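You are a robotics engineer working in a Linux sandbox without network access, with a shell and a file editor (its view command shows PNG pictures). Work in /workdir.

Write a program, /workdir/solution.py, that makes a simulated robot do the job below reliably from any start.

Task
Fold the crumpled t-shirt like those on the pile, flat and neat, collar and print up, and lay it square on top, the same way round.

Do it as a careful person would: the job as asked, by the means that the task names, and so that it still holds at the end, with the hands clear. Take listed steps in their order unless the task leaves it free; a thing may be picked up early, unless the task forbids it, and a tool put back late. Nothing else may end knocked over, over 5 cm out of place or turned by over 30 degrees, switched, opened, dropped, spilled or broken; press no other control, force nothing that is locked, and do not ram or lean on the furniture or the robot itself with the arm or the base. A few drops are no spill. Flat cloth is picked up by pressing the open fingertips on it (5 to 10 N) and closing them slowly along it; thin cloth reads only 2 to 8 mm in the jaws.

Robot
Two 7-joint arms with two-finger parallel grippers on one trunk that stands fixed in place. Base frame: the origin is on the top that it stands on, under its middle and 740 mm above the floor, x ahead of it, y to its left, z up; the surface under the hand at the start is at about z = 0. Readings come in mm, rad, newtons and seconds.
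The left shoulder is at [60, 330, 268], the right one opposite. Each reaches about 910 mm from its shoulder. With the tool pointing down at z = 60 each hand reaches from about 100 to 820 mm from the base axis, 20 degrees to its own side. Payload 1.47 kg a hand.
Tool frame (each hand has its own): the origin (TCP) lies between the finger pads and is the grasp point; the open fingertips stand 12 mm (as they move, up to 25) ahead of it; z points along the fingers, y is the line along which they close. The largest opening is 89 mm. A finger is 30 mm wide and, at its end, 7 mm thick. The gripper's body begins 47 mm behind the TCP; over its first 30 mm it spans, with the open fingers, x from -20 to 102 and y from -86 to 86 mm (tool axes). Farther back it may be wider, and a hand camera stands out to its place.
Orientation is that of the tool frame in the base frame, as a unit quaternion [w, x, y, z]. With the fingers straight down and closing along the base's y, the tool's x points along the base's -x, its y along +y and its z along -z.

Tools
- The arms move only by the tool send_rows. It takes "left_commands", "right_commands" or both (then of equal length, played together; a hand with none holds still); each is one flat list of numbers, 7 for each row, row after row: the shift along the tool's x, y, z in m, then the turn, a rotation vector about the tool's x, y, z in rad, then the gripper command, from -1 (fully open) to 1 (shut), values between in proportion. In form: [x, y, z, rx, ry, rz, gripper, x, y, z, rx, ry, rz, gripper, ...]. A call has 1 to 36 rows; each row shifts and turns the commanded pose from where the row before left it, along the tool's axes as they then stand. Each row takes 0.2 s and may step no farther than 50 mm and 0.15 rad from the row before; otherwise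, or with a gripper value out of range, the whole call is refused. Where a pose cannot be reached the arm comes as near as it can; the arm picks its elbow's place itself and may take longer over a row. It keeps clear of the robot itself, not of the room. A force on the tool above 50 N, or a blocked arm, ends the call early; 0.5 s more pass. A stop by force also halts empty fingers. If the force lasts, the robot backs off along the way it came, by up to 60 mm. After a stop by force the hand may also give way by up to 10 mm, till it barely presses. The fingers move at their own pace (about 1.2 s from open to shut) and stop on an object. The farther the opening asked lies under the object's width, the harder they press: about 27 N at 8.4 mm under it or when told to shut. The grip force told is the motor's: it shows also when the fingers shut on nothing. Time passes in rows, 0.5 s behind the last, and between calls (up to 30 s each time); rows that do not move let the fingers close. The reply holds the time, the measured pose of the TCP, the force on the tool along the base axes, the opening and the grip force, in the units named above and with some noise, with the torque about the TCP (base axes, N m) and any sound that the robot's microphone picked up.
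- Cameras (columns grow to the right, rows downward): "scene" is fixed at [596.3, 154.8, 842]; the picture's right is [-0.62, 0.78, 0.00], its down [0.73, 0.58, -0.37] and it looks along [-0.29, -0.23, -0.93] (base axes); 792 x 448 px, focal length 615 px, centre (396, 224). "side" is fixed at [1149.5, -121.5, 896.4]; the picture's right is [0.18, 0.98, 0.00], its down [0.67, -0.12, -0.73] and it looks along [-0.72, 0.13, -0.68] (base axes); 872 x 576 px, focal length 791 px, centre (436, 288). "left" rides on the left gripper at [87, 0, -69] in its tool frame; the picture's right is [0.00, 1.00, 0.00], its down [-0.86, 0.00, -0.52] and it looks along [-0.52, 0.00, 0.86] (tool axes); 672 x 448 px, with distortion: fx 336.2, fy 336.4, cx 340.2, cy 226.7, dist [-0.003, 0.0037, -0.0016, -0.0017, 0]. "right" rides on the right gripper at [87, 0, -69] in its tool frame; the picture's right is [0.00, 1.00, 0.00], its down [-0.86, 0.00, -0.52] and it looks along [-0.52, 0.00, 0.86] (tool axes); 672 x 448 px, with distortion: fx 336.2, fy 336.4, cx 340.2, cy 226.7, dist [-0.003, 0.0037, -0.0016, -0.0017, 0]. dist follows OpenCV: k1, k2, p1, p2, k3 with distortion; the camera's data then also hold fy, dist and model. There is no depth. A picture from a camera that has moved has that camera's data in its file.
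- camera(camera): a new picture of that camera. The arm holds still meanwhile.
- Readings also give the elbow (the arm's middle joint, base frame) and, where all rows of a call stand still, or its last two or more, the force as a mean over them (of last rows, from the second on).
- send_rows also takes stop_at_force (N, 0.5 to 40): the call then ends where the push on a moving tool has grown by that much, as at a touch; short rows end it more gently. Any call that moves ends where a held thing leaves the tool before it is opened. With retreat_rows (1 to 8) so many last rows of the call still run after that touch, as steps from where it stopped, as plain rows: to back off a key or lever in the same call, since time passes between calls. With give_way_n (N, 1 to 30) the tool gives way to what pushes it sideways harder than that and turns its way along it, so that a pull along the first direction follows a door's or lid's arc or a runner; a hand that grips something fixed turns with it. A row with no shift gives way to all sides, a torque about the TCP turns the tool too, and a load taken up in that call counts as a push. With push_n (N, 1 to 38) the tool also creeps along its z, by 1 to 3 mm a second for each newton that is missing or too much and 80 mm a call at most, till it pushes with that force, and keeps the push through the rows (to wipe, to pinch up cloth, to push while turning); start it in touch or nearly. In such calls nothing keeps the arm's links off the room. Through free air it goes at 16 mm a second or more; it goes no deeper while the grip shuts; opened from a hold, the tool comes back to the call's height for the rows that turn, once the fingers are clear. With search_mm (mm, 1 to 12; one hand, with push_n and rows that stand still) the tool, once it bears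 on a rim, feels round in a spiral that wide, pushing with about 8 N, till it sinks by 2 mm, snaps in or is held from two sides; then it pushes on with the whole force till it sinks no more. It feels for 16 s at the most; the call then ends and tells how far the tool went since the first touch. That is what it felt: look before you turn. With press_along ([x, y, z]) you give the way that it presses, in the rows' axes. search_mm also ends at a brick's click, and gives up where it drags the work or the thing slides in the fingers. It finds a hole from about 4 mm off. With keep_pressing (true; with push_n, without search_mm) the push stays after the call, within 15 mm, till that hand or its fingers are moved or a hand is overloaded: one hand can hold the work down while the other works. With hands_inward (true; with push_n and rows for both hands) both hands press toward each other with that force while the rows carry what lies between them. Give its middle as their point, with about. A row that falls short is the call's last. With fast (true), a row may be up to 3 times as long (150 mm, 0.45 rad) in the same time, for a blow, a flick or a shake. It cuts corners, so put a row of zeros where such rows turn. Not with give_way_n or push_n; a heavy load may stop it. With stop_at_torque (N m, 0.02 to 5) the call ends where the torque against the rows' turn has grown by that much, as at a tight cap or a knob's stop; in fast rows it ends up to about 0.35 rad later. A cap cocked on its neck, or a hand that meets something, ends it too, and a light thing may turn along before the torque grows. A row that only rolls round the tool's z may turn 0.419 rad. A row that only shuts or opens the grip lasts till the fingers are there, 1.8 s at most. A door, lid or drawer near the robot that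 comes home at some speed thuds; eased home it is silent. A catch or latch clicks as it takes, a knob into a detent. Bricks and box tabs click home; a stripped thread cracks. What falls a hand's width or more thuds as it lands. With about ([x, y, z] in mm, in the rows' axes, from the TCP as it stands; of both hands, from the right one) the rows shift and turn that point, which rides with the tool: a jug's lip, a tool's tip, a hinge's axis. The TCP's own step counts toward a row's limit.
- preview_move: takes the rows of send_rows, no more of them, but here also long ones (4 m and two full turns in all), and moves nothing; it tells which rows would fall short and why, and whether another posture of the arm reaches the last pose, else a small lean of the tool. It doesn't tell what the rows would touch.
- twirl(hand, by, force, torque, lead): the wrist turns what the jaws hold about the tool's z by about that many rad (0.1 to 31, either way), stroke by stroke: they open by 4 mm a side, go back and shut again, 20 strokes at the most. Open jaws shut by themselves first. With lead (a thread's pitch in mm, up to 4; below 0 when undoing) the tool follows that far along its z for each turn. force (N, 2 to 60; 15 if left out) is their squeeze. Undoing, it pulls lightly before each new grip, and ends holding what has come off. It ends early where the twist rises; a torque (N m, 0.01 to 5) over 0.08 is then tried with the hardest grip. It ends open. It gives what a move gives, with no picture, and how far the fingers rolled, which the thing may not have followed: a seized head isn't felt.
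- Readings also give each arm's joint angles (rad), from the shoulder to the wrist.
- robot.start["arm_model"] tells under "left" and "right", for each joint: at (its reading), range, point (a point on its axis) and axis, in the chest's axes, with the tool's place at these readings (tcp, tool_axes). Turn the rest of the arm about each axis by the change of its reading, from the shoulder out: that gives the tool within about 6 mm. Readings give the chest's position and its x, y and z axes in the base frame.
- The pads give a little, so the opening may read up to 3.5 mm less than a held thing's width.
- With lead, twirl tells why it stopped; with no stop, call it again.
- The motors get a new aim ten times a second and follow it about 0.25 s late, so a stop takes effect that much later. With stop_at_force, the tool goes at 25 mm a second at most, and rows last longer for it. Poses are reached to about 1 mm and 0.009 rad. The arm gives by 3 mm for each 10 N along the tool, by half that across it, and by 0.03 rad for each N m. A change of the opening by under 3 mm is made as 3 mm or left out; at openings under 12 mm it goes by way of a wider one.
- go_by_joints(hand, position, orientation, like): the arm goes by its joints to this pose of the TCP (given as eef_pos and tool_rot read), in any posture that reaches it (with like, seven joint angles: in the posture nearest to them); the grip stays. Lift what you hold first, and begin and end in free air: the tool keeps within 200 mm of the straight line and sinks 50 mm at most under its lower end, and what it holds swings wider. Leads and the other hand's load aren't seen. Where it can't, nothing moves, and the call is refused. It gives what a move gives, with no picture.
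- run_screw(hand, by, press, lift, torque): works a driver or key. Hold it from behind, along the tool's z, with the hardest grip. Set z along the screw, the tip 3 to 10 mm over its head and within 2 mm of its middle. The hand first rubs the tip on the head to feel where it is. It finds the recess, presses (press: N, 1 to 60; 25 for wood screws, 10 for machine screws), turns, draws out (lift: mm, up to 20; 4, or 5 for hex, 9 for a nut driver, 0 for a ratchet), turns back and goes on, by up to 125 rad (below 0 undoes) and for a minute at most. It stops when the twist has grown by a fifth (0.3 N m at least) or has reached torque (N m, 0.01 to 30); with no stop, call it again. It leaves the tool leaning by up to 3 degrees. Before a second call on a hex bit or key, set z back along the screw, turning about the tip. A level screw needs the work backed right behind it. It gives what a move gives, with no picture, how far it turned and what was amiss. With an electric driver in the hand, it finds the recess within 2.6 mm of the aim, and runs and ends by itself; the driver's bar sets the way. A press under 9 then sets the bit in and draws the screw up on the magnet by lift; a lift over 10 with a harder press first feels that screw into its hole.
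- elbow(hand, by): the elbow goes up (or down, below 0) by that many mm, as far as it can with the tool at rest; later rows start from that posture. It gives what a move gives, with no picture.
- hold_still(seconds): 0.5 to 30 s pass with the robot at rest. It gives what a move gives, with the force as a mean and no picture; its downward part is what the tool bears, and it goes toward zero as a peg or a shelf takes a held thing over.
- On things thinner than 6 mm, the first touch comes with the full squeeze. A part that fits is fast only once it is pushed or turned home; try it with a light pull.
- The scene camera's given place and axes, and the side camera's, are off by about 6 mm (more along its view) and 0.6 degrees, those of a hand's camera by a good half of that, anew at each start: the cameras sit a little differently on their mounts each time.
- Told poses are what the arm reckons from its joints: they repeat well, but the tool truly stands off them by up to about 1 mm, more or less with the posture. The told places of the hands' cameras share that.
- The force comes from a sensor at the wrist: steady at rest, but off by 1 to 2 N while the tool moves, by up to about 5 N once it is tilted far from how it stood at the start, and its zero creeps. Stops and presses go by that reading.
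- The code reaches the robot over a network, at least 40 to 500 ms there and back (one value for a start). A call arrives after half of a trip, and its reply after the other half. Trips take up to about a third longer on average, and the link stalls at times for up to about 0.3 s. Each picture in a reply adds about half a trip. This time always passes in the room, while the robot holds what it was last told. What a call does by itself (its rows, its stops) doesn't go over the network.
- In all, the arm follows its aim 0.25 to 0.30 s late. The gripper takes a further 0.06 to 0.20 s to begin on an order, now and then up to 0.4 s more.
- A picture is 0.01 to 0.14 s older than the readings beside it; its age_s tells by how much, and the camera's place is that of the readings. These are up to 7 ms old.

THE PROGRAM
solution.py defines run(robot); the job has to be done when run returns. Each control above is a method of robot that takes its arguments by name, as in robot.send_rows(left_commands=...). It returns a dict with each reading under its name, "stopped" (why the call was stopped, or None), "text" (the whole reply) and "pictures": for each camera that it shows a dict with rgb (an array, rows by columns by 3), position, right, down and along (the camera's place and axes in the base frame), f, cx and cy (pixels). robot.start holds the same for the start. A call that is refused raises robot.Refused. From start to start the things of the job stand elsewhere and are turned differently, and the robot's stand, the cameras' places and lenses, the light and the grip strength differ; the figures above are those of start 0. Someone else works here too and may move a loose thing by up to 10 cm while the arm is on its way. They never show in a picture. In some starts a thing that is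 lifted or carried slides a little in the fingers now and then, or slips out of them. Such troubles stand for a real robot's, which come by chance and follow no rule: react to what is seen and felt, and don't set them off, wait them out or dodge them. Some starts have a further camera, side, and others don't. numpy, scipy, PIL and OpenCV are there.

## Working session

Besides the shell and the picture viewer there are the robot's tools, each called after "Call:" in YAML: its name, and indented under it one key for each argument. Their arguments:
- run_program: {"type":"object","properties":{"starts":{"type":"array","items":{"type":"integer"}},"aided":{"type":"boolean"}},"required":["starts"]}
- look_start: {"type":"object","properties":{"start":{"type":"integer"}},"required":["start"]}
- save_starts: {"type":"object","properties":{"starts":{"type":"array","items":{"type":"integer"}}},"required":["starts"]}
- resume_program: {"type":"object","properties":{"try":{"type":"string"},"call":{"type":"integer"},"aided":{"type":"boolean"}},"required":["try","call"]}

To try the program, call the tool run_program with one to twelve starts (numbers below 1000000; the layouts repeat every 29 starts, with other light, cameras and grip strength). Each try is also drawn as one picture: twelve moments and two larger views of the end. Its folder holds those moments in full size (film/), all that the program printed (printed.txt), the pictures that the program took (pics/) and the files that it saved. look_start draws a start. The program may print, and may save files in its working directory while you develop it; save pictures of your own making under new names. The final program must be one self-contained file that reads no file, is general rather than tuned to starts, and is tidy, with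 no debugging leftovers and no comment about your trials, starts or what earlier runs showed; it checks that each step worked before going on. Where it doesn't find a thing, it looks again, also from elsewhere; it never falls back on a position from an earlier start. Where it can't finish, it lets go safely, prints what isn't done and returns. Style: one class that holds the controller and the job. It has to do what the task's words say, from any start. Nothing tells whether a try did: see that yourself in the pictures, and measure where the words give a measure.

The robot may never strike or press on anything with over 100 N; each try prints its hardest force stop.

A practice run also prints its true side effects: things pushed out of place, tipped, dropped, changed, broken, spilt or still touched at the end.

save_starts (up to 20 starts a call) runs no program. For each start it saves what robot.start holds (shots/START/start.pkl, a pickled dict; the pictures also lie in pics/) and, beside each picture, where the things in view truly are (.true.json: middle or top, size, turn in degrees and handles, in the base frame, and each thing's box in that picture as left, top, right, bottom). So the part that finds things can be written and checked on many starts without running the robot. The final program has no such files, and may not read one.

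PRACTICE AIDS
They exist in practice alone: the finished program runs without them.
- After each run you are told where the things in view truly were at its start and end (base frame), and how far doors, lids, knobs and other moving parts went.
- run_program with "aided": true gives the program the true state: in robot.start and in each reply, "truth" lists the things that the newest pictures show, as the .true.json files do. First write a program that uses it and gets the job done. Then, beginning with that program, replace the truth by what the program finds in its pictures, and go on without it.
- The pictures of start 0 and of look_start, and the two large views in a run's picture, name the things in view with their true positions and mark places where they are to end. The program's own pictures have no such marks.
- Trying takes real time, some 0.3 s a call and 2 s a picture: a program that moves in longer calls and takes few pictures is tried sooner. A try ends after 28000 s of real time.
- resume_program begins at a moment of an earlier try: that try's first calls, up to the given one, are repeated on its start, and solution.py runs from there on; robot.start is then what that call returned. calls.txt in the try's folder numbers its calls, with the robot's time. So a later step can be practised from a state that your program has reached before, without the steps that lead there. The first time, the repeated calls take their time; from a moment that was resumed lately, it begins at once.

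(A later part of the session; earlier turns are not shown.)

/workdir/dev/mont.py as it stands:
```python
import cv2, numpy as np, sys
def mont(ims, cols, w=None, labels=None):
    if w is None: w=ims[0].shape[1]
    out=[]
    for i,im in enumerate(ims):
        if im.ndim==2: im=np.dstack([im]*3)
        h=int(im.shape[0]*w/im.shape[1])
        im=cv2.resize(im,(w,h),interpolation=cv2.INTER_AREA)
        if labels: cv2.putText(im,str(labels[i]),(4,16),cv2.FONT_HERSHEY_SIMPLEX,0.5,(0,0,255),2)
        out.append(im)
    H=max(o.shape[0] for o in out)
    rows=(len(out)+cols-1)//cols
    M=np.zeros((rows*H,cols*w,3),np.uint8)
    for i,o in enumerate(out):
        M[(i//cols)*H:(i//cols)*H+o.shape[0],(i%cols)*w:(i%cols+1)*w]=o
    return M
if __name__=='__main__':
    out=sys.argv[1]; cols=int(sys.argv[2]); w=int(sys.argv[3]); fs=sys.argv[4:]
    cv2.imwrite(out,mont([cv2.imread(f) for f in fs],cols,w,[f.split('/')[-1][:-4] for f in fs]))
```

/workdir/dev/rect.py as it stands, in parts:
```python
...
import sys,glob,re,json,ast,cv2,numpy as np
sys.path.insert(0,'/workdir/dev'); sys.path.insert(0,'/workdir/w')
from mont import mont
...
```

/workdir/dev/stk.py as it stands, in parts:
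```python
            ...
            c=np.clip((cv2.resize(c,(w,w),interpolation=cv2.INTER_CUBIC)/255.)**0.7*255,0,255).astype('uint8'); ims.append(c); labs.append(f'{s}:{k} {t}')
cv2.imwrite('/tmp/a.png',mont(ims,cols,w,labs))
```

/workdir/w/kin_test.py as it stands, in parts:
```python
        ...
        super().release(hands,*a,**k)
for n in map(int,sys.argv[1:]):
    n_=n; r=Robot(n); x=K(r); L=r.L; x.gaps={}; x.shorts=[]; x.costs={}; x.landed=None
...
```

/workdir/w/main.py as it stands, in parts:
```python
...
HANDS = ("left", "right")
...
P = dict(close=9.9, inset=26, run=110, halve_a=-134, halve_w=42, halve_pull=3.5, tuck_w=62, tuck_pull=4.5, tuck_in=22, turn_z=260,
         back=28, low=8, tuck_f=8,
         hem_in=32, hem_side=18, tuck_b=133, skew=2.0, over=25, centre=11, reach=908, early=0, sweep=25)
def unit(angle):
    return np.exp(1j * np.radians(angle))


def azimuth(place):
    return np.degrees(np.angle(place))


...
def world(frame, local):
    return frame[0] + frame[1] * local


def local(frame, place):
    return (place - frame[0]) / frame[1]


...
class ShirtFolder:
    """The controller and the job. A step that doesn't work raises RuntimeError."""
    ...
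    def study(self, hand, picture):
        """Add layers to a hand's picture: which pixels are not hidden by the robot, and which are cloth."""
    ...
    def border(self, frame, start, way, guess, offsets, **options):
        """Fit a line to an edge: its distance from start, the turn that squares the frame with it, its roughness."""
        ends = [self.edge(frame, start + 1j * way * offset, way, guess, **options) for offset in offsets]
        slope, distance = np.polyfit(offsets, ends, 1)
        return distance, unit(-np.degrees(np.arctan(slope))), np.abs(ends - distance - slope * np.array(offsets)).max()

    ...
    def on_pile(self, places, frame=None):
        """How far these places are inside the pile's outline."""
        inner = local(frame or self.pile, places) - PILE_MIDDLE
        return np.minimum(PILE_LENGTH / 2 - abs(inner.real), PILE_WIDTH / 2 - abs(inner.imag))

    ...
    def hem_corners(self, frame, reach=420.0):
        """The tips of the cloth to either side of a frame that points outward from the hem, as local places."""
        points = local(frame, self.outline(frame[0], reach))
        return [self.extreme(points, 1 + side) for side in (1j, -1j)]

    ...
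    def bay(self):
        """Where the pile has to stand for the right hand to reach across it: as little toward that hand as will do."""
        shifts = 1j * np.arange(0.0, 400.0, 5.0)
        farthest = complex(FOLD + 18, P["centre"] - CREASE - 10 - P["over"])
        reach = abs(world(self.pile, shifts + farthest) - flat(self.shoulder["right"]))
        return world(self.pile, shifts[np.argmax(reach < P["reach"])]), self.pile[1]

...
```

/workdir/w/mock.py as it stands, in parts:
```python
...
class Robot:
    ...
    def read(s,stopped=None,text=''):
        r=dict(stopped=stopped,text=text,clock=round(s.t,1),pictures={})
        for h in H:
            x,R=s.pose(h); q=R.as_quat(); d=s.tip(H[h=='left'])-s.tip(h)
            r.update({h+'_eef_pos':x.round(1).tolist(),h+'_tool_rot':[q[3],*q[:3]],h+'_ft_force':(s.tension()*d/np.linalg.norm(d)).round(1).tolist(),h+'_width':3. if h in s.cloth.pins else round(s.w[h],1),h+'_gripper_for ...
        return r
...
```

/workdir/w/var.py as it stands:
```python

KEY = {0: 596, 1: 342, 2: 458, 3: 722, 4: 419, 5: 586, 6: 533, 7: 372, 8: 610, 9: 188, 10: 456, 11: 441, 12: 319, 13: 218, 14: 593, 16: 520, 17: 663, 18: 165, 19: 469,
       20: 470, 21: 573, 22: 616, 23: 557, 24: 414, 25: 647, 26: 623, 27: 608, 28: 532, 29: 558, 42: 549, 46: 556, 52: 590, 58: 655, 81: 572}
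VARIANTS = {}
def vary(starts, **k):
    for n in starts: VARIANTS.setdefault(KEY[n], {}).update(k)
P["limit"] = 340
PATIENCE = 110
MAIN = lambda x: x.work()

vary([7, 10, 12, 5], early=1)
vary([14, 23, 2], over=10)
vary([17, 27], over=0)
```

```bash
cd /workdir/w; cat > sites.py <<'E'
"""draw the planned sites of lay_out and halve"""
import sys,os,numpy as np,cv2
src=open('kin_test.py').read(); exec(src[:src.index("for n in map")])
sys.path.insert(0,'/workdir/dev')
from mont import mont
class Stop(Exception): pass
class K2(K):
    def move(s,*a,**k): pass
    def carry(s,*a,**k): pass
    def look(s,*a,**k): pass
    def fingers(s,*a,**k): pass
    def pinch(s,*a,**k): pass
    def release(s,*a,**k): pass
    def drape(s,*a,**k): pass
    def spread(s): return 420
    def stretch(s,*a): return 470
px=lambda p:(int(round((750-p.imag)/2.5)),int(round((900-p.real)/2.5)))
ims=[];labs=[]
for n in map(int,sys.argv[1:]):
    n_=n; r=Robot(n); x=K2(r); L=r.L; x.gaps={}; x.shorts=[]; x.costs={}
    d=unit(L['yaw']+90); x.pile=(complex(*L['pile'])-41*d,d); v=complex(*r.v); x.brink=(v*L['edge'],v)
    im=np.full((420,520,3),255,np.uint8)
    def line(P,c,w=1):
        for a,b in zip(P[:-1],P[1:]): cv2.line(im,px(a),px(b),c,w)
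    box=40+np.array([180+140j,180-140j,-180-140j,-180+140j,180+140j])
    line(world(x.pile,box),(0,160,0)); line(world(x.bay(),box),(0,160,0),2); line(world(x.brink,np.array([-1500j,1500j])),(0,160,160))
    for p,rr in ((0j,45),(60+330j,63),(60-330j,63)): cv2.circle(im,px(p),int(rr/2.5),(0,0,0),1)
    for st,a in (('lay_out',-295),('halve',-135)):
        x.stage=st; getattr(x,st)()
        o=np.array([a+230j,-20+230j,-30+320j,90+350j,175+200j,225+70j]); o=np.r_[o,o[::-1].conj(),o[:1]]
        line(world(x.last,o),(200,200,200) if st=='lay_out' else (200,60,0),1); 
    line(world(x.last,np.array([-90j,90j])),(0,120,255),2)
    for p in (165+133j,-117+133j): cv2.circle(im,px(world(x.last,p)),4,(0,0,255),-1)
    dep=local(x.brink,x.last[0]).real
    ims.append(im); labs.append(f"{n} {[min(c) for c in x.costs.values()]} print {dep:.0f} sh {x.on_pile(world(x.last,165+133j),x.bay()):.0f}")
    print(labs[-1],np.round(x.last[0]),round(azimuth(x.last[1])))
cv2.imwrite('/tmp/a.png',mont(ims,4,480,labs))
E
PV="over=12" OMP_NUM_THREADS=1 python3 sites.py 1 20 12 7 10 19 22 11 6 9 17 18
```

```text
1 [237, 159] print -146 sh -29 (312+24j) 40
20 [323, 153] print -148 sh -4 (276-72j) 22
12 [54, 76] print -156 sh -27 (294-48j) 20
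7 [105, 68] print -158 sh -29 (300-36j) 20
10 [73, 35] print -174 sh -30 (300-90j) 18
19 [126, 40] print -174 sh -21 (300-84j) 20
22 [39, 25] print -181 sh -31 (306-72j) 20
11 [19, 21] print -185 sh -28 (312-60j) 18
6 [53, 13] print -195 sh -43 (312-48j) 20
9 [12, 7] print -207 sh -51 (318-162j) 16
17 [8, 4] print -338 sh -86 (408-234j) 34
18 [21, 2] print -434 sh -244 (342-12j) 34
```

View /tmp/a.png

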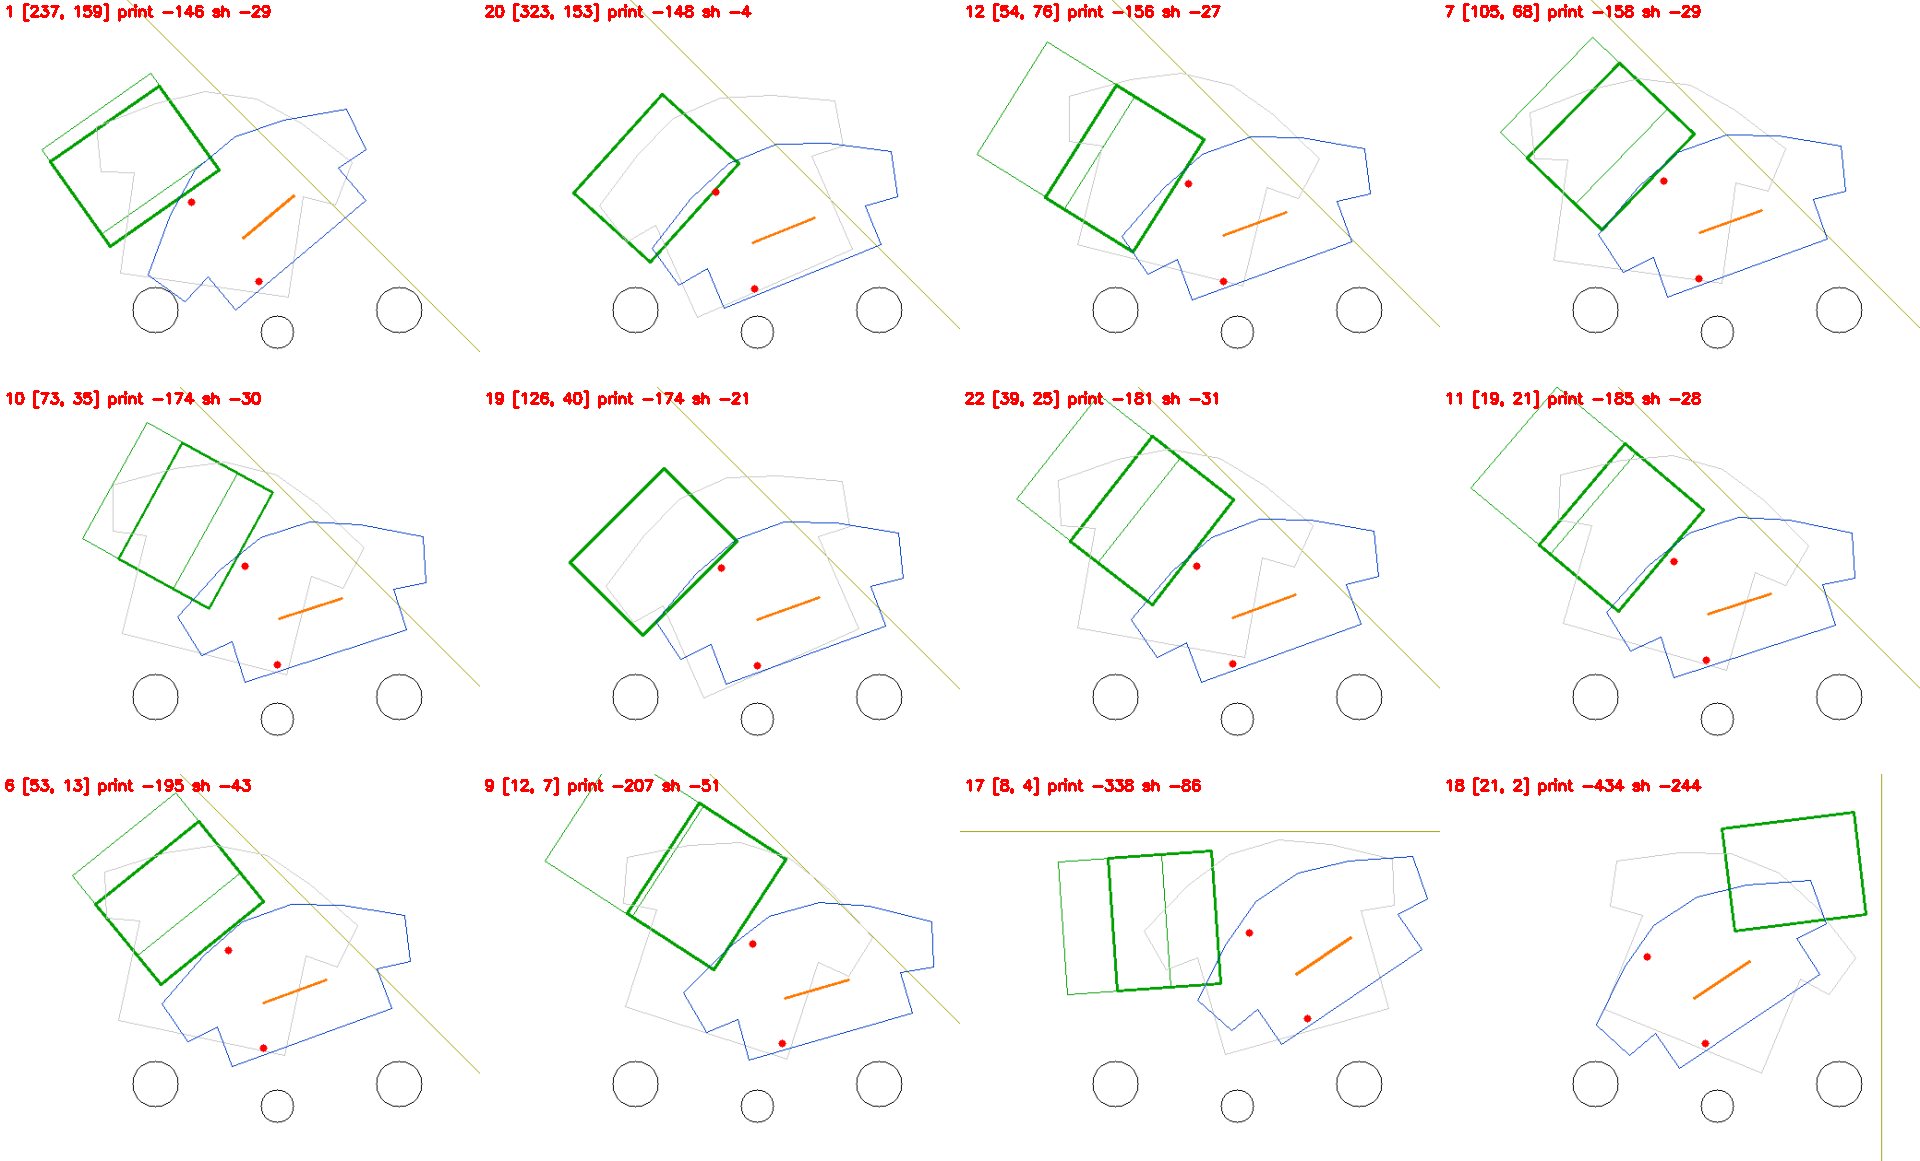

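```bash
cat > /workdir/dev/replay.py <<'E'
import sys,glob,re,json,pickle,cv2,numpy as np
sys.path.insert(0,'/workdir/w'); import main as M
from main import *
class Rb: pass
def views_of(d):
    """list of (call number, stage, [pictures]) for the program's views"""
    vs=sorted(glob.glob(d+'/v*.jpg')); calls=[l for l in open(d+'/calls.txt')]
    pics=sorted(glob.glob(d+'/pics/*_left.png')+glob.glob(d+'/pics/*_right.png'))[2:]
    groups=[]
    for f in pics:
        n=int(f.split('/')[-1][:3])
        if groups and groups[-1][-1][0]==n-1 and f.endswith('right.png') and groups[-1][-1][1].endswith('left.png'): groups[-1].append((n,f))
        else: groups.append([(n,f)])
    assert len(groups)==len(vs),(d,len(groups),len(vs))
    return [(int(v.split('/')[-1][1:4]),v.split('/')[-1][5:-4],[f for _,f in g]) for v,g in zip(vs,groups)]
def folder(pile=None,brink=None):
    x=ShirtFolder.__new__(ShirtFolder); x.white={}; x.pile=pile; x.brink=brink; x.now={h+'_elbow':[0,0,0] for h in HANDS}
    x.state=lambda h:np.zeros(6); x.body=lambda *a:(np.full((1,23,3),5000.),np.ones(23))
    return x
def load(x,fs):
    x.views=[]
    for f in fs:
        p=json.load(open(f[:-4]+'.json')); p['rgb']=cv2.imread(f)[...,::-1]; x.views.append(x.study('left' if 'left' in f else 'right',p))
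E
cat > /tmp/t1.py <<'E'
import sys; sys.path.insert(0,'/workdir/dev')
from replay import *
for d in sorted(glob.glob('/workdir/runs/018_*')+glob.glob('/workdir/runs/020_*')):
    plans=pickle.load(open(d+'/plans.pkl','rb')); 
    try: V=views_of(d)
    except AssertionError as e: print(e); continue
    for stage in ('take_sleeve','take_hem'):
        pl=[p for p in plans if p[0]==stage][:2]; v=[v for v in V if v[1]==stage][:1]
        if not v: continue
        p=min(pl,key=lambda p:p[-1][0]); x=folder(p[1],p[2]); load(x,V[0][2]); fr=p[-1][1]
        out=[]
        for fs in ([v[0][2]] if stage=='take_sleeve' else [v[0][2],v[0][2][:1],v[0][2][1:]]):
            load(x,fs)
            l,r=x.hem_corners(fr); turn=unit(azimuth(l-r)-90); hem=world(fr,(l+r)/2),fr[1]*turn
            dist,_,rough=x.border(hem,-70,1,70,np.linspace(-150,150,7))
            out.append(f"half {abs(l-r)/2:.0f} turn {azimuth(turn):.0f} mid {(l+r)/2:.0f} d {dist:.0f} r {rough:.0f}")
        print(d.split('/')[-1].ljust(12),stage[5:].ljust(6),' | '.join(out))
E
cd /workdir; python3 /tmp/t1.py | sort -s -k2,2
```

```text
018_start0   hem    half 209 turn -4 mid -2+4j d 86 r 4 | half 211 turn -3 mid 3+1j d 84 r 3 | half 210 turn -4 mid -4+3j d 84 r 3
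018_start3   hem    half 218 turn 4 mid -31+6j d 80 r 3 | half 223 turn 4 mid -31+8j d 78 r 2 | half 217 turn 4 mid -28+5j d 79 r 3
018_start4   hem    half 218 turn 1 mid -16-4j d 86 r 5 | half 221 turn 1 mid -15-2j d 83 r 5 | half 222 turn 1 mid -15-12j d 86 r 5
018_start5   hem    half 228 turn 11 mid -17+22j d 84 r 2 | half 210 turn 11 mid -15+4j d 83 r 2 | half 228 turn 11 mid -16+22j d 84 r 2
018_start6   hem    half 176 turn -3 mid -171-38j d 97 r 10 | half 176 turn -3 mid -170-38j d 95 r 9 | half 134 turn 2 mid -158+1j d 88 r 31
018_start8   hem    half 215 turn -3 mid -108-122j d 84 r 4 | half 216 turn -4 mid -106-120j d 87 r 5 | half 182 turn -2 mid -106-88j d 81 r 3
020_start0   hem    half 224 turn 1 mid -27+3j d 87 r 2 | half 226 turn 1 mid -25+6j d 82 r 1 | half 223 turn 0 mid -21+1j d 84 r 2
020_start5   hem    half 224 turn 10 mid -19+13j d 84 r 4 | half 209 turn 10 mid -18-2j d 84 r 4 | half 226 turn 10 mid -18+11j d 85 r 4
020_start7   hem    half 254 turn 3 mid -4+34j d 96 r 24 | half 255 turn 3 mid -4+33j d 93 r 26 | half 206 turn 5 mid -10-14j d 103 r 38
018_start0   sleeve half 170 turn 12 mid -21+20j d 82 r 7
018_start3   sleeve half 150 turn 18 mid -21+9j d 79 r 4
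018_start4   sleeve half 163 turn 15 mid -5+27j d 79 r 7
018_start5   sleeve half 131 turn -17 mid 29-8j d 69 r 45
018_start6   sleeve half 242 turn -1 mid -143-71j d 123 r 4
020_start0   sleeve half 171 turn 15 mid 2+39j d 82 r 8
020_start5   sleeve half 155 turn -13 mid -10+2j d 83 r 8
018_start10  hem    half 224 turn 2 mid 40+9j d 79 r 1 | half 228 turn 2 mid 42+13j d 77 r 1 | half 227 turn 2 mid 40+6j d 80 r 1
018_start12  hem    half 220 turn 11 mid -18+13j d 89 r 3 | half 226 turn 10 mid -18+7j d 86 r 3 | half 218 turn 10 mid -12+12j d 86 r 3
018_start14  hem    half 224 turn 3 mid -20+8j d 86 r 3 | half 227 turn 3 mid -16+10j d 84 r 3 | half 224 turn 3 mid -20+8j d 85 r 3
018_start17  hem    half 223 turn -5 mid -23-13j d 87 r 2 | half 203 turn -4 mid -20+8j d 84 r 4 | half 224 turn -6 mid -21-13j d 85 r 3
018_start21  hem    half 223 turn 1 mid -31+6j d 83 r 3 | half 218 turn 2 mid -30-0j d 83 r 2 | half 223 turn 1 mid -31+6j d 82 r 3
020_start10  hem    half 224 turn 5 mid 37+21j d 85 r 2 | half 227 turn 4 mid 38+24j d 84 r 2 | half 227 turn 5 mid 37+18j d 86 r 3
020_start12  hem    half 154 turn 19 mid 1+80j d 83 r 5 | half 145 turn 20 mid 1+89j d 76 r 5 | half 158 turn 19 mid 9+75j d 81 r 6
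020_start17  hem    half 226 turn -4 mid -21-15j d 87 r 3 | half 203 turn -3 mid -19+9j d 86 r 4 | half 227 turn -4 mid -20-14j d 87 r 3
020_start23  hem    half 219 turn -8 mid -3-16j d 86 r 3 | half 217 turn -8 mid 0-12j d 86 r 2 | half 217 turn -8 mid -3-18j d 85 r 3
020_start27  hem    half 201 turn 5 mid -174-27j d 104 r 9 | half 203 turn 5 mid -172-29j d 102 r 9 | half 190 turn 9 mid -161-17j d 91 r 8
018_start10  sleeve half 166 turn -16 mid -32-34j d 81 r 8
018_start12  sleeve half 299 turn -11 mid -105+14j d 142 r 7
018_start14  sleeve half 169 turn 14 mid -50+2j d 82 r 6
018_start17  sleeve half 144 turn -18 mid -6-26j d 73 r 45
018_start21  sleeve half 137 turn 14 mid -15+2j d 69 r 47
020_start10  sleeve half 285 turn -16 mid -81-36j d 136 r 24
020_start12  sleeve half 138 turn 29 mid -38+165j d 78 r 45
020_start14  sleeve half 272 turn 8 mid -140+38j d 56 r 98
020_start17  sleeve half 227 turn -26 mid -67-77j d 108 r 19
020_start23  sleeve half 161 turn 12 mid 9+25j d 83 r 11
020_start27  sleeve half 150 turn -23 mid -76-79j d 72 r 50
('/workdir/runs/020_start19', 11, 10)
('/workdir/runs/018_start23', 12, 11)
('/workdir/runs/020_start9', 12, 11)
('/workdir/runs/020_start2', 13, 12)
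```

```bash
cd /workdir/w; cp main.py main_v5.py; wc -l main.py dev.py var.py; sed -n 1,420p main.py
```

```text
 1009 main.py
  147 dev.py
   13 var.py
 1169 total
"""Fold the crumpled t-shirt and lay it on the pile.

The shirt is opened by its lowest tips, laid out by its hem, halved, tucked to the pile's width and carried over.
Each of these is a pinch with both hands, a taut hang and a drape.

Places in the plane are complex numbers x + iy in mm. A frame is (origin, unit direction); a shirt's frame starts on
the orange line of its print and points to the collar. A hand's state is [x, y, z, heading, lean x, lean y]: where
its fingertips are, and how it is rolled and tilted, in degrees.
"""
import cv2
import numpy as np
from scipy import ndimage
from scipy.spatial.transform import Rotation

HANDS = ("left", "right")
UP = np.array([0.0, 0.0, 1.0])
TIP = 24.0              # fingertips ahead of the TCP
OPEN = 89.0             # widest opening
PATIENCE = 900.0        # seconds after which no new attempt is begun

# The shirt in its own frame.
COLLAR, SHOULDER, FOLD, HEM = 225.0, 187.0, -135.0, -460.0
SIDE, SLEEVE = 230.0, 365.0
CREASE = 139.0          # from the middle to where a side is turned under

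# The pile in the frame of its top shirt.
PILE_MIDDLE, PILE_LENGTH, PILE_WIDTH, PILE_TOP = 40.0, 360.0, 280.0, 40.0

P = dict(close=9.9, inset=26, run=110, halve_a=-134, halve_w=42, halve_pull=3.5, tuck_w=62, tuck_pull=4.5, tuck_in=22, turn_z=260,
         back=28, low=8, tuck_f=8,
         hem_in=32, hem_side=18, tuck_b=133, skew=2.0, over=25, centre=11, reach=908, early=0, sweep=25)


def unit(angle):
    return np.exp(1j * np.radians(angle))


def azimuth(place):
    return np.degrees(np.angle(place))


def wrap(angle):
    return (angle + 180.0) % 360.0 - 180.0


def norm(vector):
    return np.linalg.norm(vector, axis=-1)


def flat(point):
    point = np.asarray(point, float)
    return point[..., 0] + 1j * point[..., 1]


def solid(place, z):
    return np.stack(np.broadcast_arrays(np.real(place), np.imag(place), z), -1)


def stance(place, z, heading, lean=0j):
    return np.stack(np.broadcast_arrays(np.real(place), np.imag(place), z, heading, np.real(lean), np.imag(lean)), -1)


def patch(x0, x1, y0, y1, step):
    """A grid of places."""
    return np.arange(x0, x1 + 1e-6, step)[:, None] + 1j * np.arange(y0, y1 + 1e-6, step)


def world(frame, local):
    return frame[0] + frame[1] * local


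def local(frame, place):
    return (place - frame[0]) / frame[1]


def excess(amount):
    """A cost that is nil below zero and grows ever faster above."""
    return np.maximum(amount, 0) ** 2 / 40


def other(hand):
    return HANDS[hand == "left"]


class ShirtFolder:
    """The controller and the job. A step that doesn't work raises RuntimeError."""

    def __init__(self, robot):
        self.robot = robot
        self.now = robot.start
        self.grip = dict.fromkeys(HANDS, OPEN)
        chest = np.array(robot.start["chest axes"], float).T
        models = robot.start["arm_model"]
        self.shoulder = {h: chest @ models[h]["point"][0] + robot.start["chest position"] for h in HANDS}
        self.sense = {h: np.sign(models[h]["axis"][0][2]) for h in HANDS}
        self.white, self.views = {}, []
        self.pile = None        # frame of the pile's top shirt
        self.home = None        # frame from which the pile was drawn in, as long as it is away
        self.brink = None       # frame on the table's far edge, pointing outward
        self.middle = None      # the middle of the free part of the table
        self.shirt = None       # frame in which the shirt was last laid

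    def call(self, name, **arguments):
        try:
            reply = getattr(self.robot, name)(**arguments)
        except self.robot.Refused as refusal:
            raise RuntimeError(f"{name} was refused: {refusal}") from None
        if "left_eef_pos" in reply:
            self.now = reply
        return reply

    # ------------------------------------------------------------------ the arms' geometry

    def axes(self, hand):
        w, x, y, z = self.now[hand + "_tool_rot"]
        return Rotation.from_quat([x, y, z, w])

    def tip(self, hand):
        return np.array(self.now[hand + "_eef_pos"], float) + self.axes(hand).apply(TIP * UP)

    def width(self, hand):
        return self.now[hand + "_width"]

    def holds(self, hand):
        return self.grip[hand] == 0 and self.width(hand) > 0.8

    def bearing(self, hand, place):
        return azimuth(place - flat(self.shoulder[hand]))

    def state(self, hand):
        axes, tip = self.axes(hand), self.tip(hand)
        z = axes.apply(UP)
        lean = unit(azimuth(flat(z))) * np.degrees(np.arccos(np.clip(-z[2], -1, 1)))
        heading = azimuth(flat((self.tilt(lean).inv() * axes).apply([1, 0, 0])))
        bearing = self.bearing(hand, flat(tip))
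        return stance(flat(tip), tip[2], bearing + wrap(heading - bearing), lean)

    @staticmethod
    def tilt(lean):
        return Rotation.from_rotvec(solid(-1j * lean, 0), degrees=True)

    def poses(self, states):
        """The TCP's positions and rotations."""
        roll = Rotation.from_euler("zx", np.c_[-states[:, 3], np.full(len(states), 180)], degrees=True)
        axes = self.tilt(flat(states[:, 4:])) * roll
        return states[:, :3] - axes.apply(TIP * UP), axes

    def wrist(self, hand, states):
        """Where the wrist joint and the flange are."""
        lean = flat(states[..., 4:]) * np.pi / 180
        z = solid(lean * np.sinc(abs(lean) / np.pi), -np.cos(abs(lean)))
        flange = states[..., :3] - (247 + TIP) * z
        offset = np.cross(z, solid(unit(self.bearing(hand, flat(states[..., :3] - 100 * z)) + 90), 0))
        return flange - 76 * offset / np.maximum(norm(offset), 1e-6)[..., None], flange

    def strain(self, hand, states):
        """By how many mm the wrist is outside the shell in which the arm moves freely."""
        d = self.wrist(hand, states)[0] - self.shoulder[hand]
        return (np.maximum(norm(d) - 622, 0) + np.maximum(205 - norm(d), 0)
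                + np.maximum(np.minimum(150 - abs(flat(d)), 260 - d[..., 2]), 0))

    def reachable(self, hand, states):
        """The states with as much lean added, away from the shoulder or toward it, as the reach asks."""
        states = np.array(states, float, ndmin=2)
        extra = np.arange(-35.0, 120.0)
        options = states[:, None] + stance(0j, 0, 0, extra * unit(self.bearing(hand, flat(states)))[:, None])
        return options[np.arange(len(states)), np.argmin(self.strain(hand, options) + 0.25 * abs(extra), 1)]

    def body(self, hand, states, elbow=None):
        """Centres and radii of spheres that cover the arm; the last four are the gripper."""
        tcp, axes = self.poses(states)
        wrist, flange = self.wrist(hand, states)
        shoulder = np.broadcast_to(self.shoulder[hand], wrist.shape)
        if elbow is None:
            d = wrist - shoulder
            reach = np.minimum(norm(d), 648)
            bend = np.arccos(np.clip((298 ** 2 + reach ** 2 - 351 ** 2) / (2 * 298 * reach), -1, 1))
            pitch = np.arctan2(d[:, 2], abs(flat(d))) + bend
            elbow = shoulder + 298 * solid(unit(azimuth(flat(d))) * np.cos(pitch), np.sin(pitch))
        links = ((shoulder * [1, 1, 0.1], shoulder, 4, 66), (shoulder, elbow, 5, 68), (elbow, wrist, 6, 58),
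                 (flange, flange + (tcp - flange) * 0.62, 4, 46))
        spheres = [(a + (b - a) * t, radius) for a, b, count, radius in links for t in np.linspace(0, 1, count)]
        spheres += [(tcp + axes.apply(point), 31) for point in ((0, 45, -55), (0, -45, -55), (76, 0, -70), (0, 0, 0))]
        return np.stack([centre for centre, _ in spheres], 1), np.array([radius for _, radius in spheres])

    def gap(self, left, right):
        """The gap between the arms for each pair of states."""
        (a, ra), (b, rb) = self.body("left", left), self.body("right", right)
        return (norm(a[:, :, None] - b[:, None]) - ra[:, None] - rb).min((1, 2))

    def clearance(self, left, right):
        """The gap between the arms, or between one of them and the mast, whichever is less."""
        gap = self.gap(left, right)
        for centres, radii in (self.body("left", left), self.body("right", right)):
            gap = np.minimum(gap, (abs(flat(centres)) - radii - np.where(centres[..., 2] < 130, 35, 0)).min(1))
        return gap

    def depth(self, states, opening):
        """How far the lowest part of a tilted gripper lies under the middle of its fingertips."""
        parts = [(x, y * side, z) for side in (1, -1) for x, y, z in (
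            (15, opening / 2 + 7, 0), (-15, opening / 2 + 7, 0), (102, 25, -71), (-20, 50 + 0.4 * opening, -71),
            (20, 50 + 0.4 * opening, -71), (-46, 0, -150))]
        return -(self.poses(states)[1].as_matrix()[:, 2] @ np.transpose(parts)).min(1)

    # ------------------------------------------------------------------ motion

    def tracks(self, paths, step):
        """Cut the hands' paths through their way points into rows that they run together."""
        last = {h: self.state(h) for h in paths}
        tracks = {h: [] for h in paths}
        for k in range(max(map(len, paths.values()))):
            dense, effort = {}, 1e-6
            for h, path in paths.items():
                goal = np.array(path[min(k, len(path) - 1)], float)
                bearing = self.bearing(h, flat(goal))
                goal[3] = bearing + wrap(goal[3] - bearing)
                dense[h] = self.reachable(h, np.linspace(last[h], goal, 41))
                dense[h][0] = tracks[h][-1][-1] if k else last[h]
                last[h] = goal
                tcp, axes = self.poses(dense[h])
                turns = (axes[:-1].inv() * axes[1:]).magnitude()
                effort = np.maximum(effort, np.maximum(norm(np.diff(tcp, axis=0)) / step, turns / 0.14))
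            effort = np.r_[0, np.cumsum(effort)]
            marks = np.linspace(0, effort[-1], int(np.ceil(effort[-1])) + 1)[1:]
            for h in paths:
                tracks[h].append(np.stack([np.interp(marks, effort, column) for column in dense[h].T], 1))
        return {h: np.vstack(parts) for h, parts in tracks.items()}

    def rows(self, hand, track):
        here, turned, rows = np.array(self.now[hand + "_eef_pos"], float), self.axes(hand), []
        tcp, axes = self.poses(track)
        for k in range(len(track)):
            shift, turn = turned.inv().apply(tcp[k] - here), (turned.inv() * axes[k]).as_rotvec()
            shift, turn = shift * min(1, 49.8 / (norm(shift) + 1e-9)), turn * min(1, 0.149 / (norm(turn) + 1e-9))
            rows += [*shift / 1000, *turn, 1 - 2 * self.grip[hand] / OPEN]
            here, turned = here + turned.apply(shift), turned * Rotation.from_rotvec(turn)
        return [float(value) for value in rows]

    def move(self, paths, step=47.0, rest=0, slack=15.0, **options):
        """Run the hands through their way points, skipping rows that fall short; they must end within slack mm."""
        tracks = {h: np.vstack([t] + [t[-1]] * rest) for h, t in self.tracks(paths, step).items()}
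        gaps = self.gap(*np.broadcast_arrays(*(tracks.get(h, self.state(h)[None]) for h in HANDS)))
        if gaps.min() < min(gaps[0], 0) - 15:
            raise RuntimeError("the arms would meet")
        for _ in range(10):
            part = {h: track[:35] for h, track in tracks.items()}
            reply = self.call("send_rows", **{h + "_commands": self.rows(h, t) for h, t in part.items()}, **options)
            for h in HANDS:
                if self.grip[h] == 0 and not self.holds(h):
                    self.grip[h] = 60
                    raise RuntimeError(f"the cloth left the {h} hand")
            if reply["stopped"]:
                if "stop_at_force" in options:
                    return
                raise RuntimeError("a move was stopped: " + reply["stopped"])
            misses = np.max([norm((t - self.state(h)) * [1, 1, 1, 2, 2, 2]) for h, t in part.items()], 0)
            done = len(misses) if misses[-1] < 10 else np.argmin(misses) + 2
            if done >= len(next(iter(tracks.values()))):
                break
            tracks = {h: track[done:] for h, track in tracks.items()}
        if max(norm(self.tip(h) - track[-1, :3]) for h, track in tracks.items()) > slack:
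            raise RuntimeError("a hand fell short of its goal")

    def fingers(self, hands, openings, **options):
        """Set the fingers to one opening after the other, with the hands at rest."""
        rows = [float(value) for opening in openings for value in (0, 0, 0, 0, 0, 0, 1 - 2 * opening / OPEN)]
        self.grip.update(dict.fromkeys(hands, openings[-1]))
        self.call("send_rows", **{h + "_commands": rows for h in hands}, **options)

    def unwind(self, hand):
        """Go by the joints to a lookout in front of the shoulder, with the elbow up and the wrist unwound."""
        goal = self.upright(hand, flat(self.shoulder[hand]) + 345 * unit(-17 if hand == "left" else 17), 520, 36)
        tcp, axes = self.poses(goal[None])
        like = np.array([np.radians(goal[3]) * self.sense[hand], 0, 0, 1.7, 0, 1, 0])
        self.call("go_by_joints", hand=hand, position=tcp[0].tolist(),
                  orientation=np.roll(axes.as_quat()[0], 1).tolist(), like=like.tolist())

    def wound(self, hand):
        joints = self.now[hand + "_joint angles"]
        return abs(joints[2]) > 1.1 or abs(joints[4]) > 1.5

    def upright(self, hand, place, z, lean=0.0):
        """The state with the wrist unwound and the fingers tilted away from the shoulder."""
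        bearing = self.bearing(hand, place)
        return stance(place, z, bearing, lean * unit(bearing))

    def berth(self, hand):
        """Where a hand waits."""
        return flat(self.shoulder[hand]) + 330 * unit(15 if hand == "left" else -15)

    def waiting(self, hand):
        return self.upright(hand, self.berth(hand), 470, 31)

    def pair(self):
        """The middle between the hands, the azimuth from the right to the left one and their distance."""
        left, right = flat(self.tip("left")), flat(self.tip("right"))
        return (left + right) / 2, 90 + wrap(azimuth(left - right) - 90), abs(left - right)

    @staticmethod
    def apart(places, distance):
        """The shifts that bring the hands from these places to at least this distance from each other."""
        middle = np.mean(list(places.values()))
        return {h: unit(azimuth(place - middle)) * max(distance / 2 - abs(place - middle), 0) * (len(places) - 1)
                for h, place in places.items()}

    def splay(self, angle, span):
        """The leans of both hands that keep their bodies and cameras apart when their holds are close."""
        inward = np.array([-1, 1])
        facing = inward * unit(np.array([self.state(h)[3] for h in HANDS]) - self.pair()[1]).real
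        return inward * unit(angle) * np.clip((210 - span) / 3, 0, 28) * (0.65 + 0.35 * facing)

    def carry(self, ways, **options):
        """Move both hands as one, through (middle, azimuth, distance, z, lean); the last two may be given per hand."""
        last = [*self.pair(), np.array([self.tip(h)[2] for h in HANDS]), ways[0][4]]
        twist = {h: self.state(h)[3] - last[1] for h in HANDS}
        paths = {h: [] for h in HANDS}
        for way in ways:
            count = int(abs(way[1] - last[1]) // 18) + 1
            for t in np.linspace(0, 1, count + 1)[1:]:
                middle, angle, span, heights, leans = (a + (b - a) * t for a, b in zip(last, way))
                for h, side, z, lean in np.broadcast(HANDS, (0.5, -0.5), heights, leans + self.splay(angle, span)):
                    place = middle + unit(angle) * span * side
                    bearing = self.bearing(h, place)
                    paths[h].append(stance(place, z, bearing + np.clip(angle + twist[h] - bearing, -155, 155), lean))
            last = way
        self.move(paths, **options)

    # ------------------------------------------------------------------ pinching

    def stances(self, hand, place, floor, ridge, goal, turn):
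        """Costs and states for pinching up a ridge of this azimuth, which is then turned and brought to the goal."""
        heading, skew, lean = (grid.ravel() for grid in np.meshgrid(
            [ridge, ridge + 180], [0, -20, 20, -40, 40], [-15, -8, 0, 10, 20, 30, 38, 45, 52]))
        bearing = self.bearing(hand, place)
        heading = bearing + wrap(heading + skew - bearing)
        states = stance(place, floor, heading, lean * unit(heading))
        roll = np.maximum(abs(heading - bearing), abs(heading + turn - self.bearing(hand, goal)))
        cost = P["skew"] * abs(skew) + abs(lean) + 3 * self.strain(hand, states) + 0.1 * roll + 4 * np.maximum(roll - 150, 0)
        arrival = self.reachable(hand, stance(goal, PILE_TOP, heading + turn))
        return cost + np.maximum(self.depth(arrival, 34) - 20, 0), states

    def pinch(self, places, ridge, goals=None, opening=42.0, force=7.0, thickness=6.0):
        """Press the open fingertips on the cloth at these places and close them along it."""
        goals = goals or places
        turn = 0.0
        if len(places) == 2:
            turn = np.diff([wrap(azimuth(p["left"] - p["right"]) - 90) for p in (places, goals)])[0]
        costs, states = {}, {}
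        for h in HANDS:
            costs[h], states[h] = np.zeros(1), self.state(h)[None]
            if h in places:
                floor = PILE_TOP * (self.on_pile(places[h]) > -25)
                cost, options = self.stances(h, places[h], floor, ridge[h] if isinstance(ridge, dict) else ridge, goals[h], turn)
                if len(places) == 2:
                    cost -= 15 * (unit(options[:, 3]) / unit(azimuth(places[h] - places[other(h)]))).real
                best = np.argsort(cost)[:24]
                costs[h], states[h] = cost[best], options[best]
        i, j = np.indices((len(costs["left"]), len(costs["right"]))).reshape(2, -1)
        gap = self.clearance(states["left"][i], states["right"][j])
        k = np.argmin(costs["left"][i] + costs["right"][j] + 0.3 * np.maximum(90 - gap, 0) + 5 * np.maximum(25 - gap, 0))
        todo = {h: states[h][index[k]] for h, index in zip(HANDS, (i, j)) if h in places}
        for attempt in range(3):
            wide = min(opening + 14 * attempt, OPEN)
            self.grip.update(dict.fromkeys(todo, wide))
            shifts = self.apart({h: places[h] for h in todo}, 250)
            self.move({h: [state + stance(shift, thickness + self.depth(state[None], wide)[0] + rise, 0)
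                           for shift, rise in ((shifts[h], 65), (0j, 10))] for h, state in todo.items()})
            closing = [wide] * 5 + list(np.linspace(wide, 12, 1 + int((wide - 12) / P["close"]))[1:]) + [0]
            if len(todo) == 2 and all(norm(state[4:]) < 12 for state in todo.values()):
                self.fingers(todo, closing, push_n=force + attempt)
            else:
                for h in todo:
                    self.fingers([h], closing, push_n=force + attempt, press_along=self.axes(h).inv().apply(-UP).tolist())
            todo = {h: state for h, state in todo.items() if not self.holds(h)}
            if not todo:
                return
        raise RuntimeError("a pinch stays empty")

    def release(self, hands, sweep=0j, opening=34.0):
        """Let go, brush the pinched ridge over by sweep, and rise."""
        self.fingers(hands, [opening])
        ends = {h: self.state(h) + stance(sweep, 2, 0) for h in hands}
        shifts = self.apart({h: flat(end) for h, end in ends.items()}, 230)
        self.move({h: [end, end + stance(0.1 * sweep, 30, 0), end * [1, 1, 1, 1, 0.6, 0.6] + stance(shifts[h], 90, 0)]
                   for h, end in ends.items()}, slack=80)

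    def stretch(self, limit, pull):
        """Draw the hands apart until the cloth between them is taut."""
        middle, angle, _ = self.pair()
        self.carry([(middle, angle, limit, self.tip("left")[2], 0j)], step=25, stop_at_force=pull, slack=80)
        return self.pair()[2]

    # ------------------------------------------------------------------ seeing

    @staticmethod
    def project(picture, points):
        """Columns, rows and depths of points in a picture."""
        d = points - np.asarray(picture["position"])
        depth = np.maximum(d @ np.asarray(picture["along"]), 1e-3)
        x, y = (np.clip(d @ np.asarray(picture[axis]) / depth, -3, 3) for axis in ("right", "down"))
        k1, k2, p1, p2, k3 = picture.get("dist", (0,) * 5)
        r2 = np.minimum(x * x + y * y, 4)
        s = 1 + k1 * r2 + k2 * r2 ** 2 + k3 * r2 ** 3
        x, y = x * s + 2 * p1 * x * y + p2 * (r2 + 2 * x * x), y * s + p1 * (r2 + 2 * y * y) + 2 * p2 * x * y
        return x * picture["f"] + picture["cx"], y * picture.get("fy", picture["f"]) + picture["cy"], depth

    def study(self, hand, picture):
        """Add layers to a hand's picture: which pixels are not hidden by the robot, and which are cloth."""
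        rgb = cv2.GaussianBlur(picture["rgb"].astype(np.float32), (0, 0), 0.7)
        grey = rgb.mean(2)
        rgb /= self.white.setdefault(hand, np.median(rgb[grey >= 0.75 * np.percentile(grey, 98)], 0))
        red, blue = rgb[..., 0], rgb[..., 2]
        hidden = ((rgb.max(2) < 0.42) & (blue < 1.35 * red + 0.02)).astype(np.uint8)
        hidden[:int(0.58 * len(rgb))] = 0
        hidden = cv2.dilate(cv2.morphologyEx(hidden, cv2.MORPH_OPEN, np.ones((5, 5))), np.ones((11, 11)))
        cloth = ndimage.binary_fill_holes(ndimage.binary_opening(blue > 1.45 * red + 0.02, np.ones((2, 2))))
        robot = np.zeros_like(hidden)
        for h in HANDS:
            centres, radii = self.body(h, self.state(h)[None], np.array([self.now[h + "_elbow"]], float))
            count = len(radii) - 8 * (h == hand)
```

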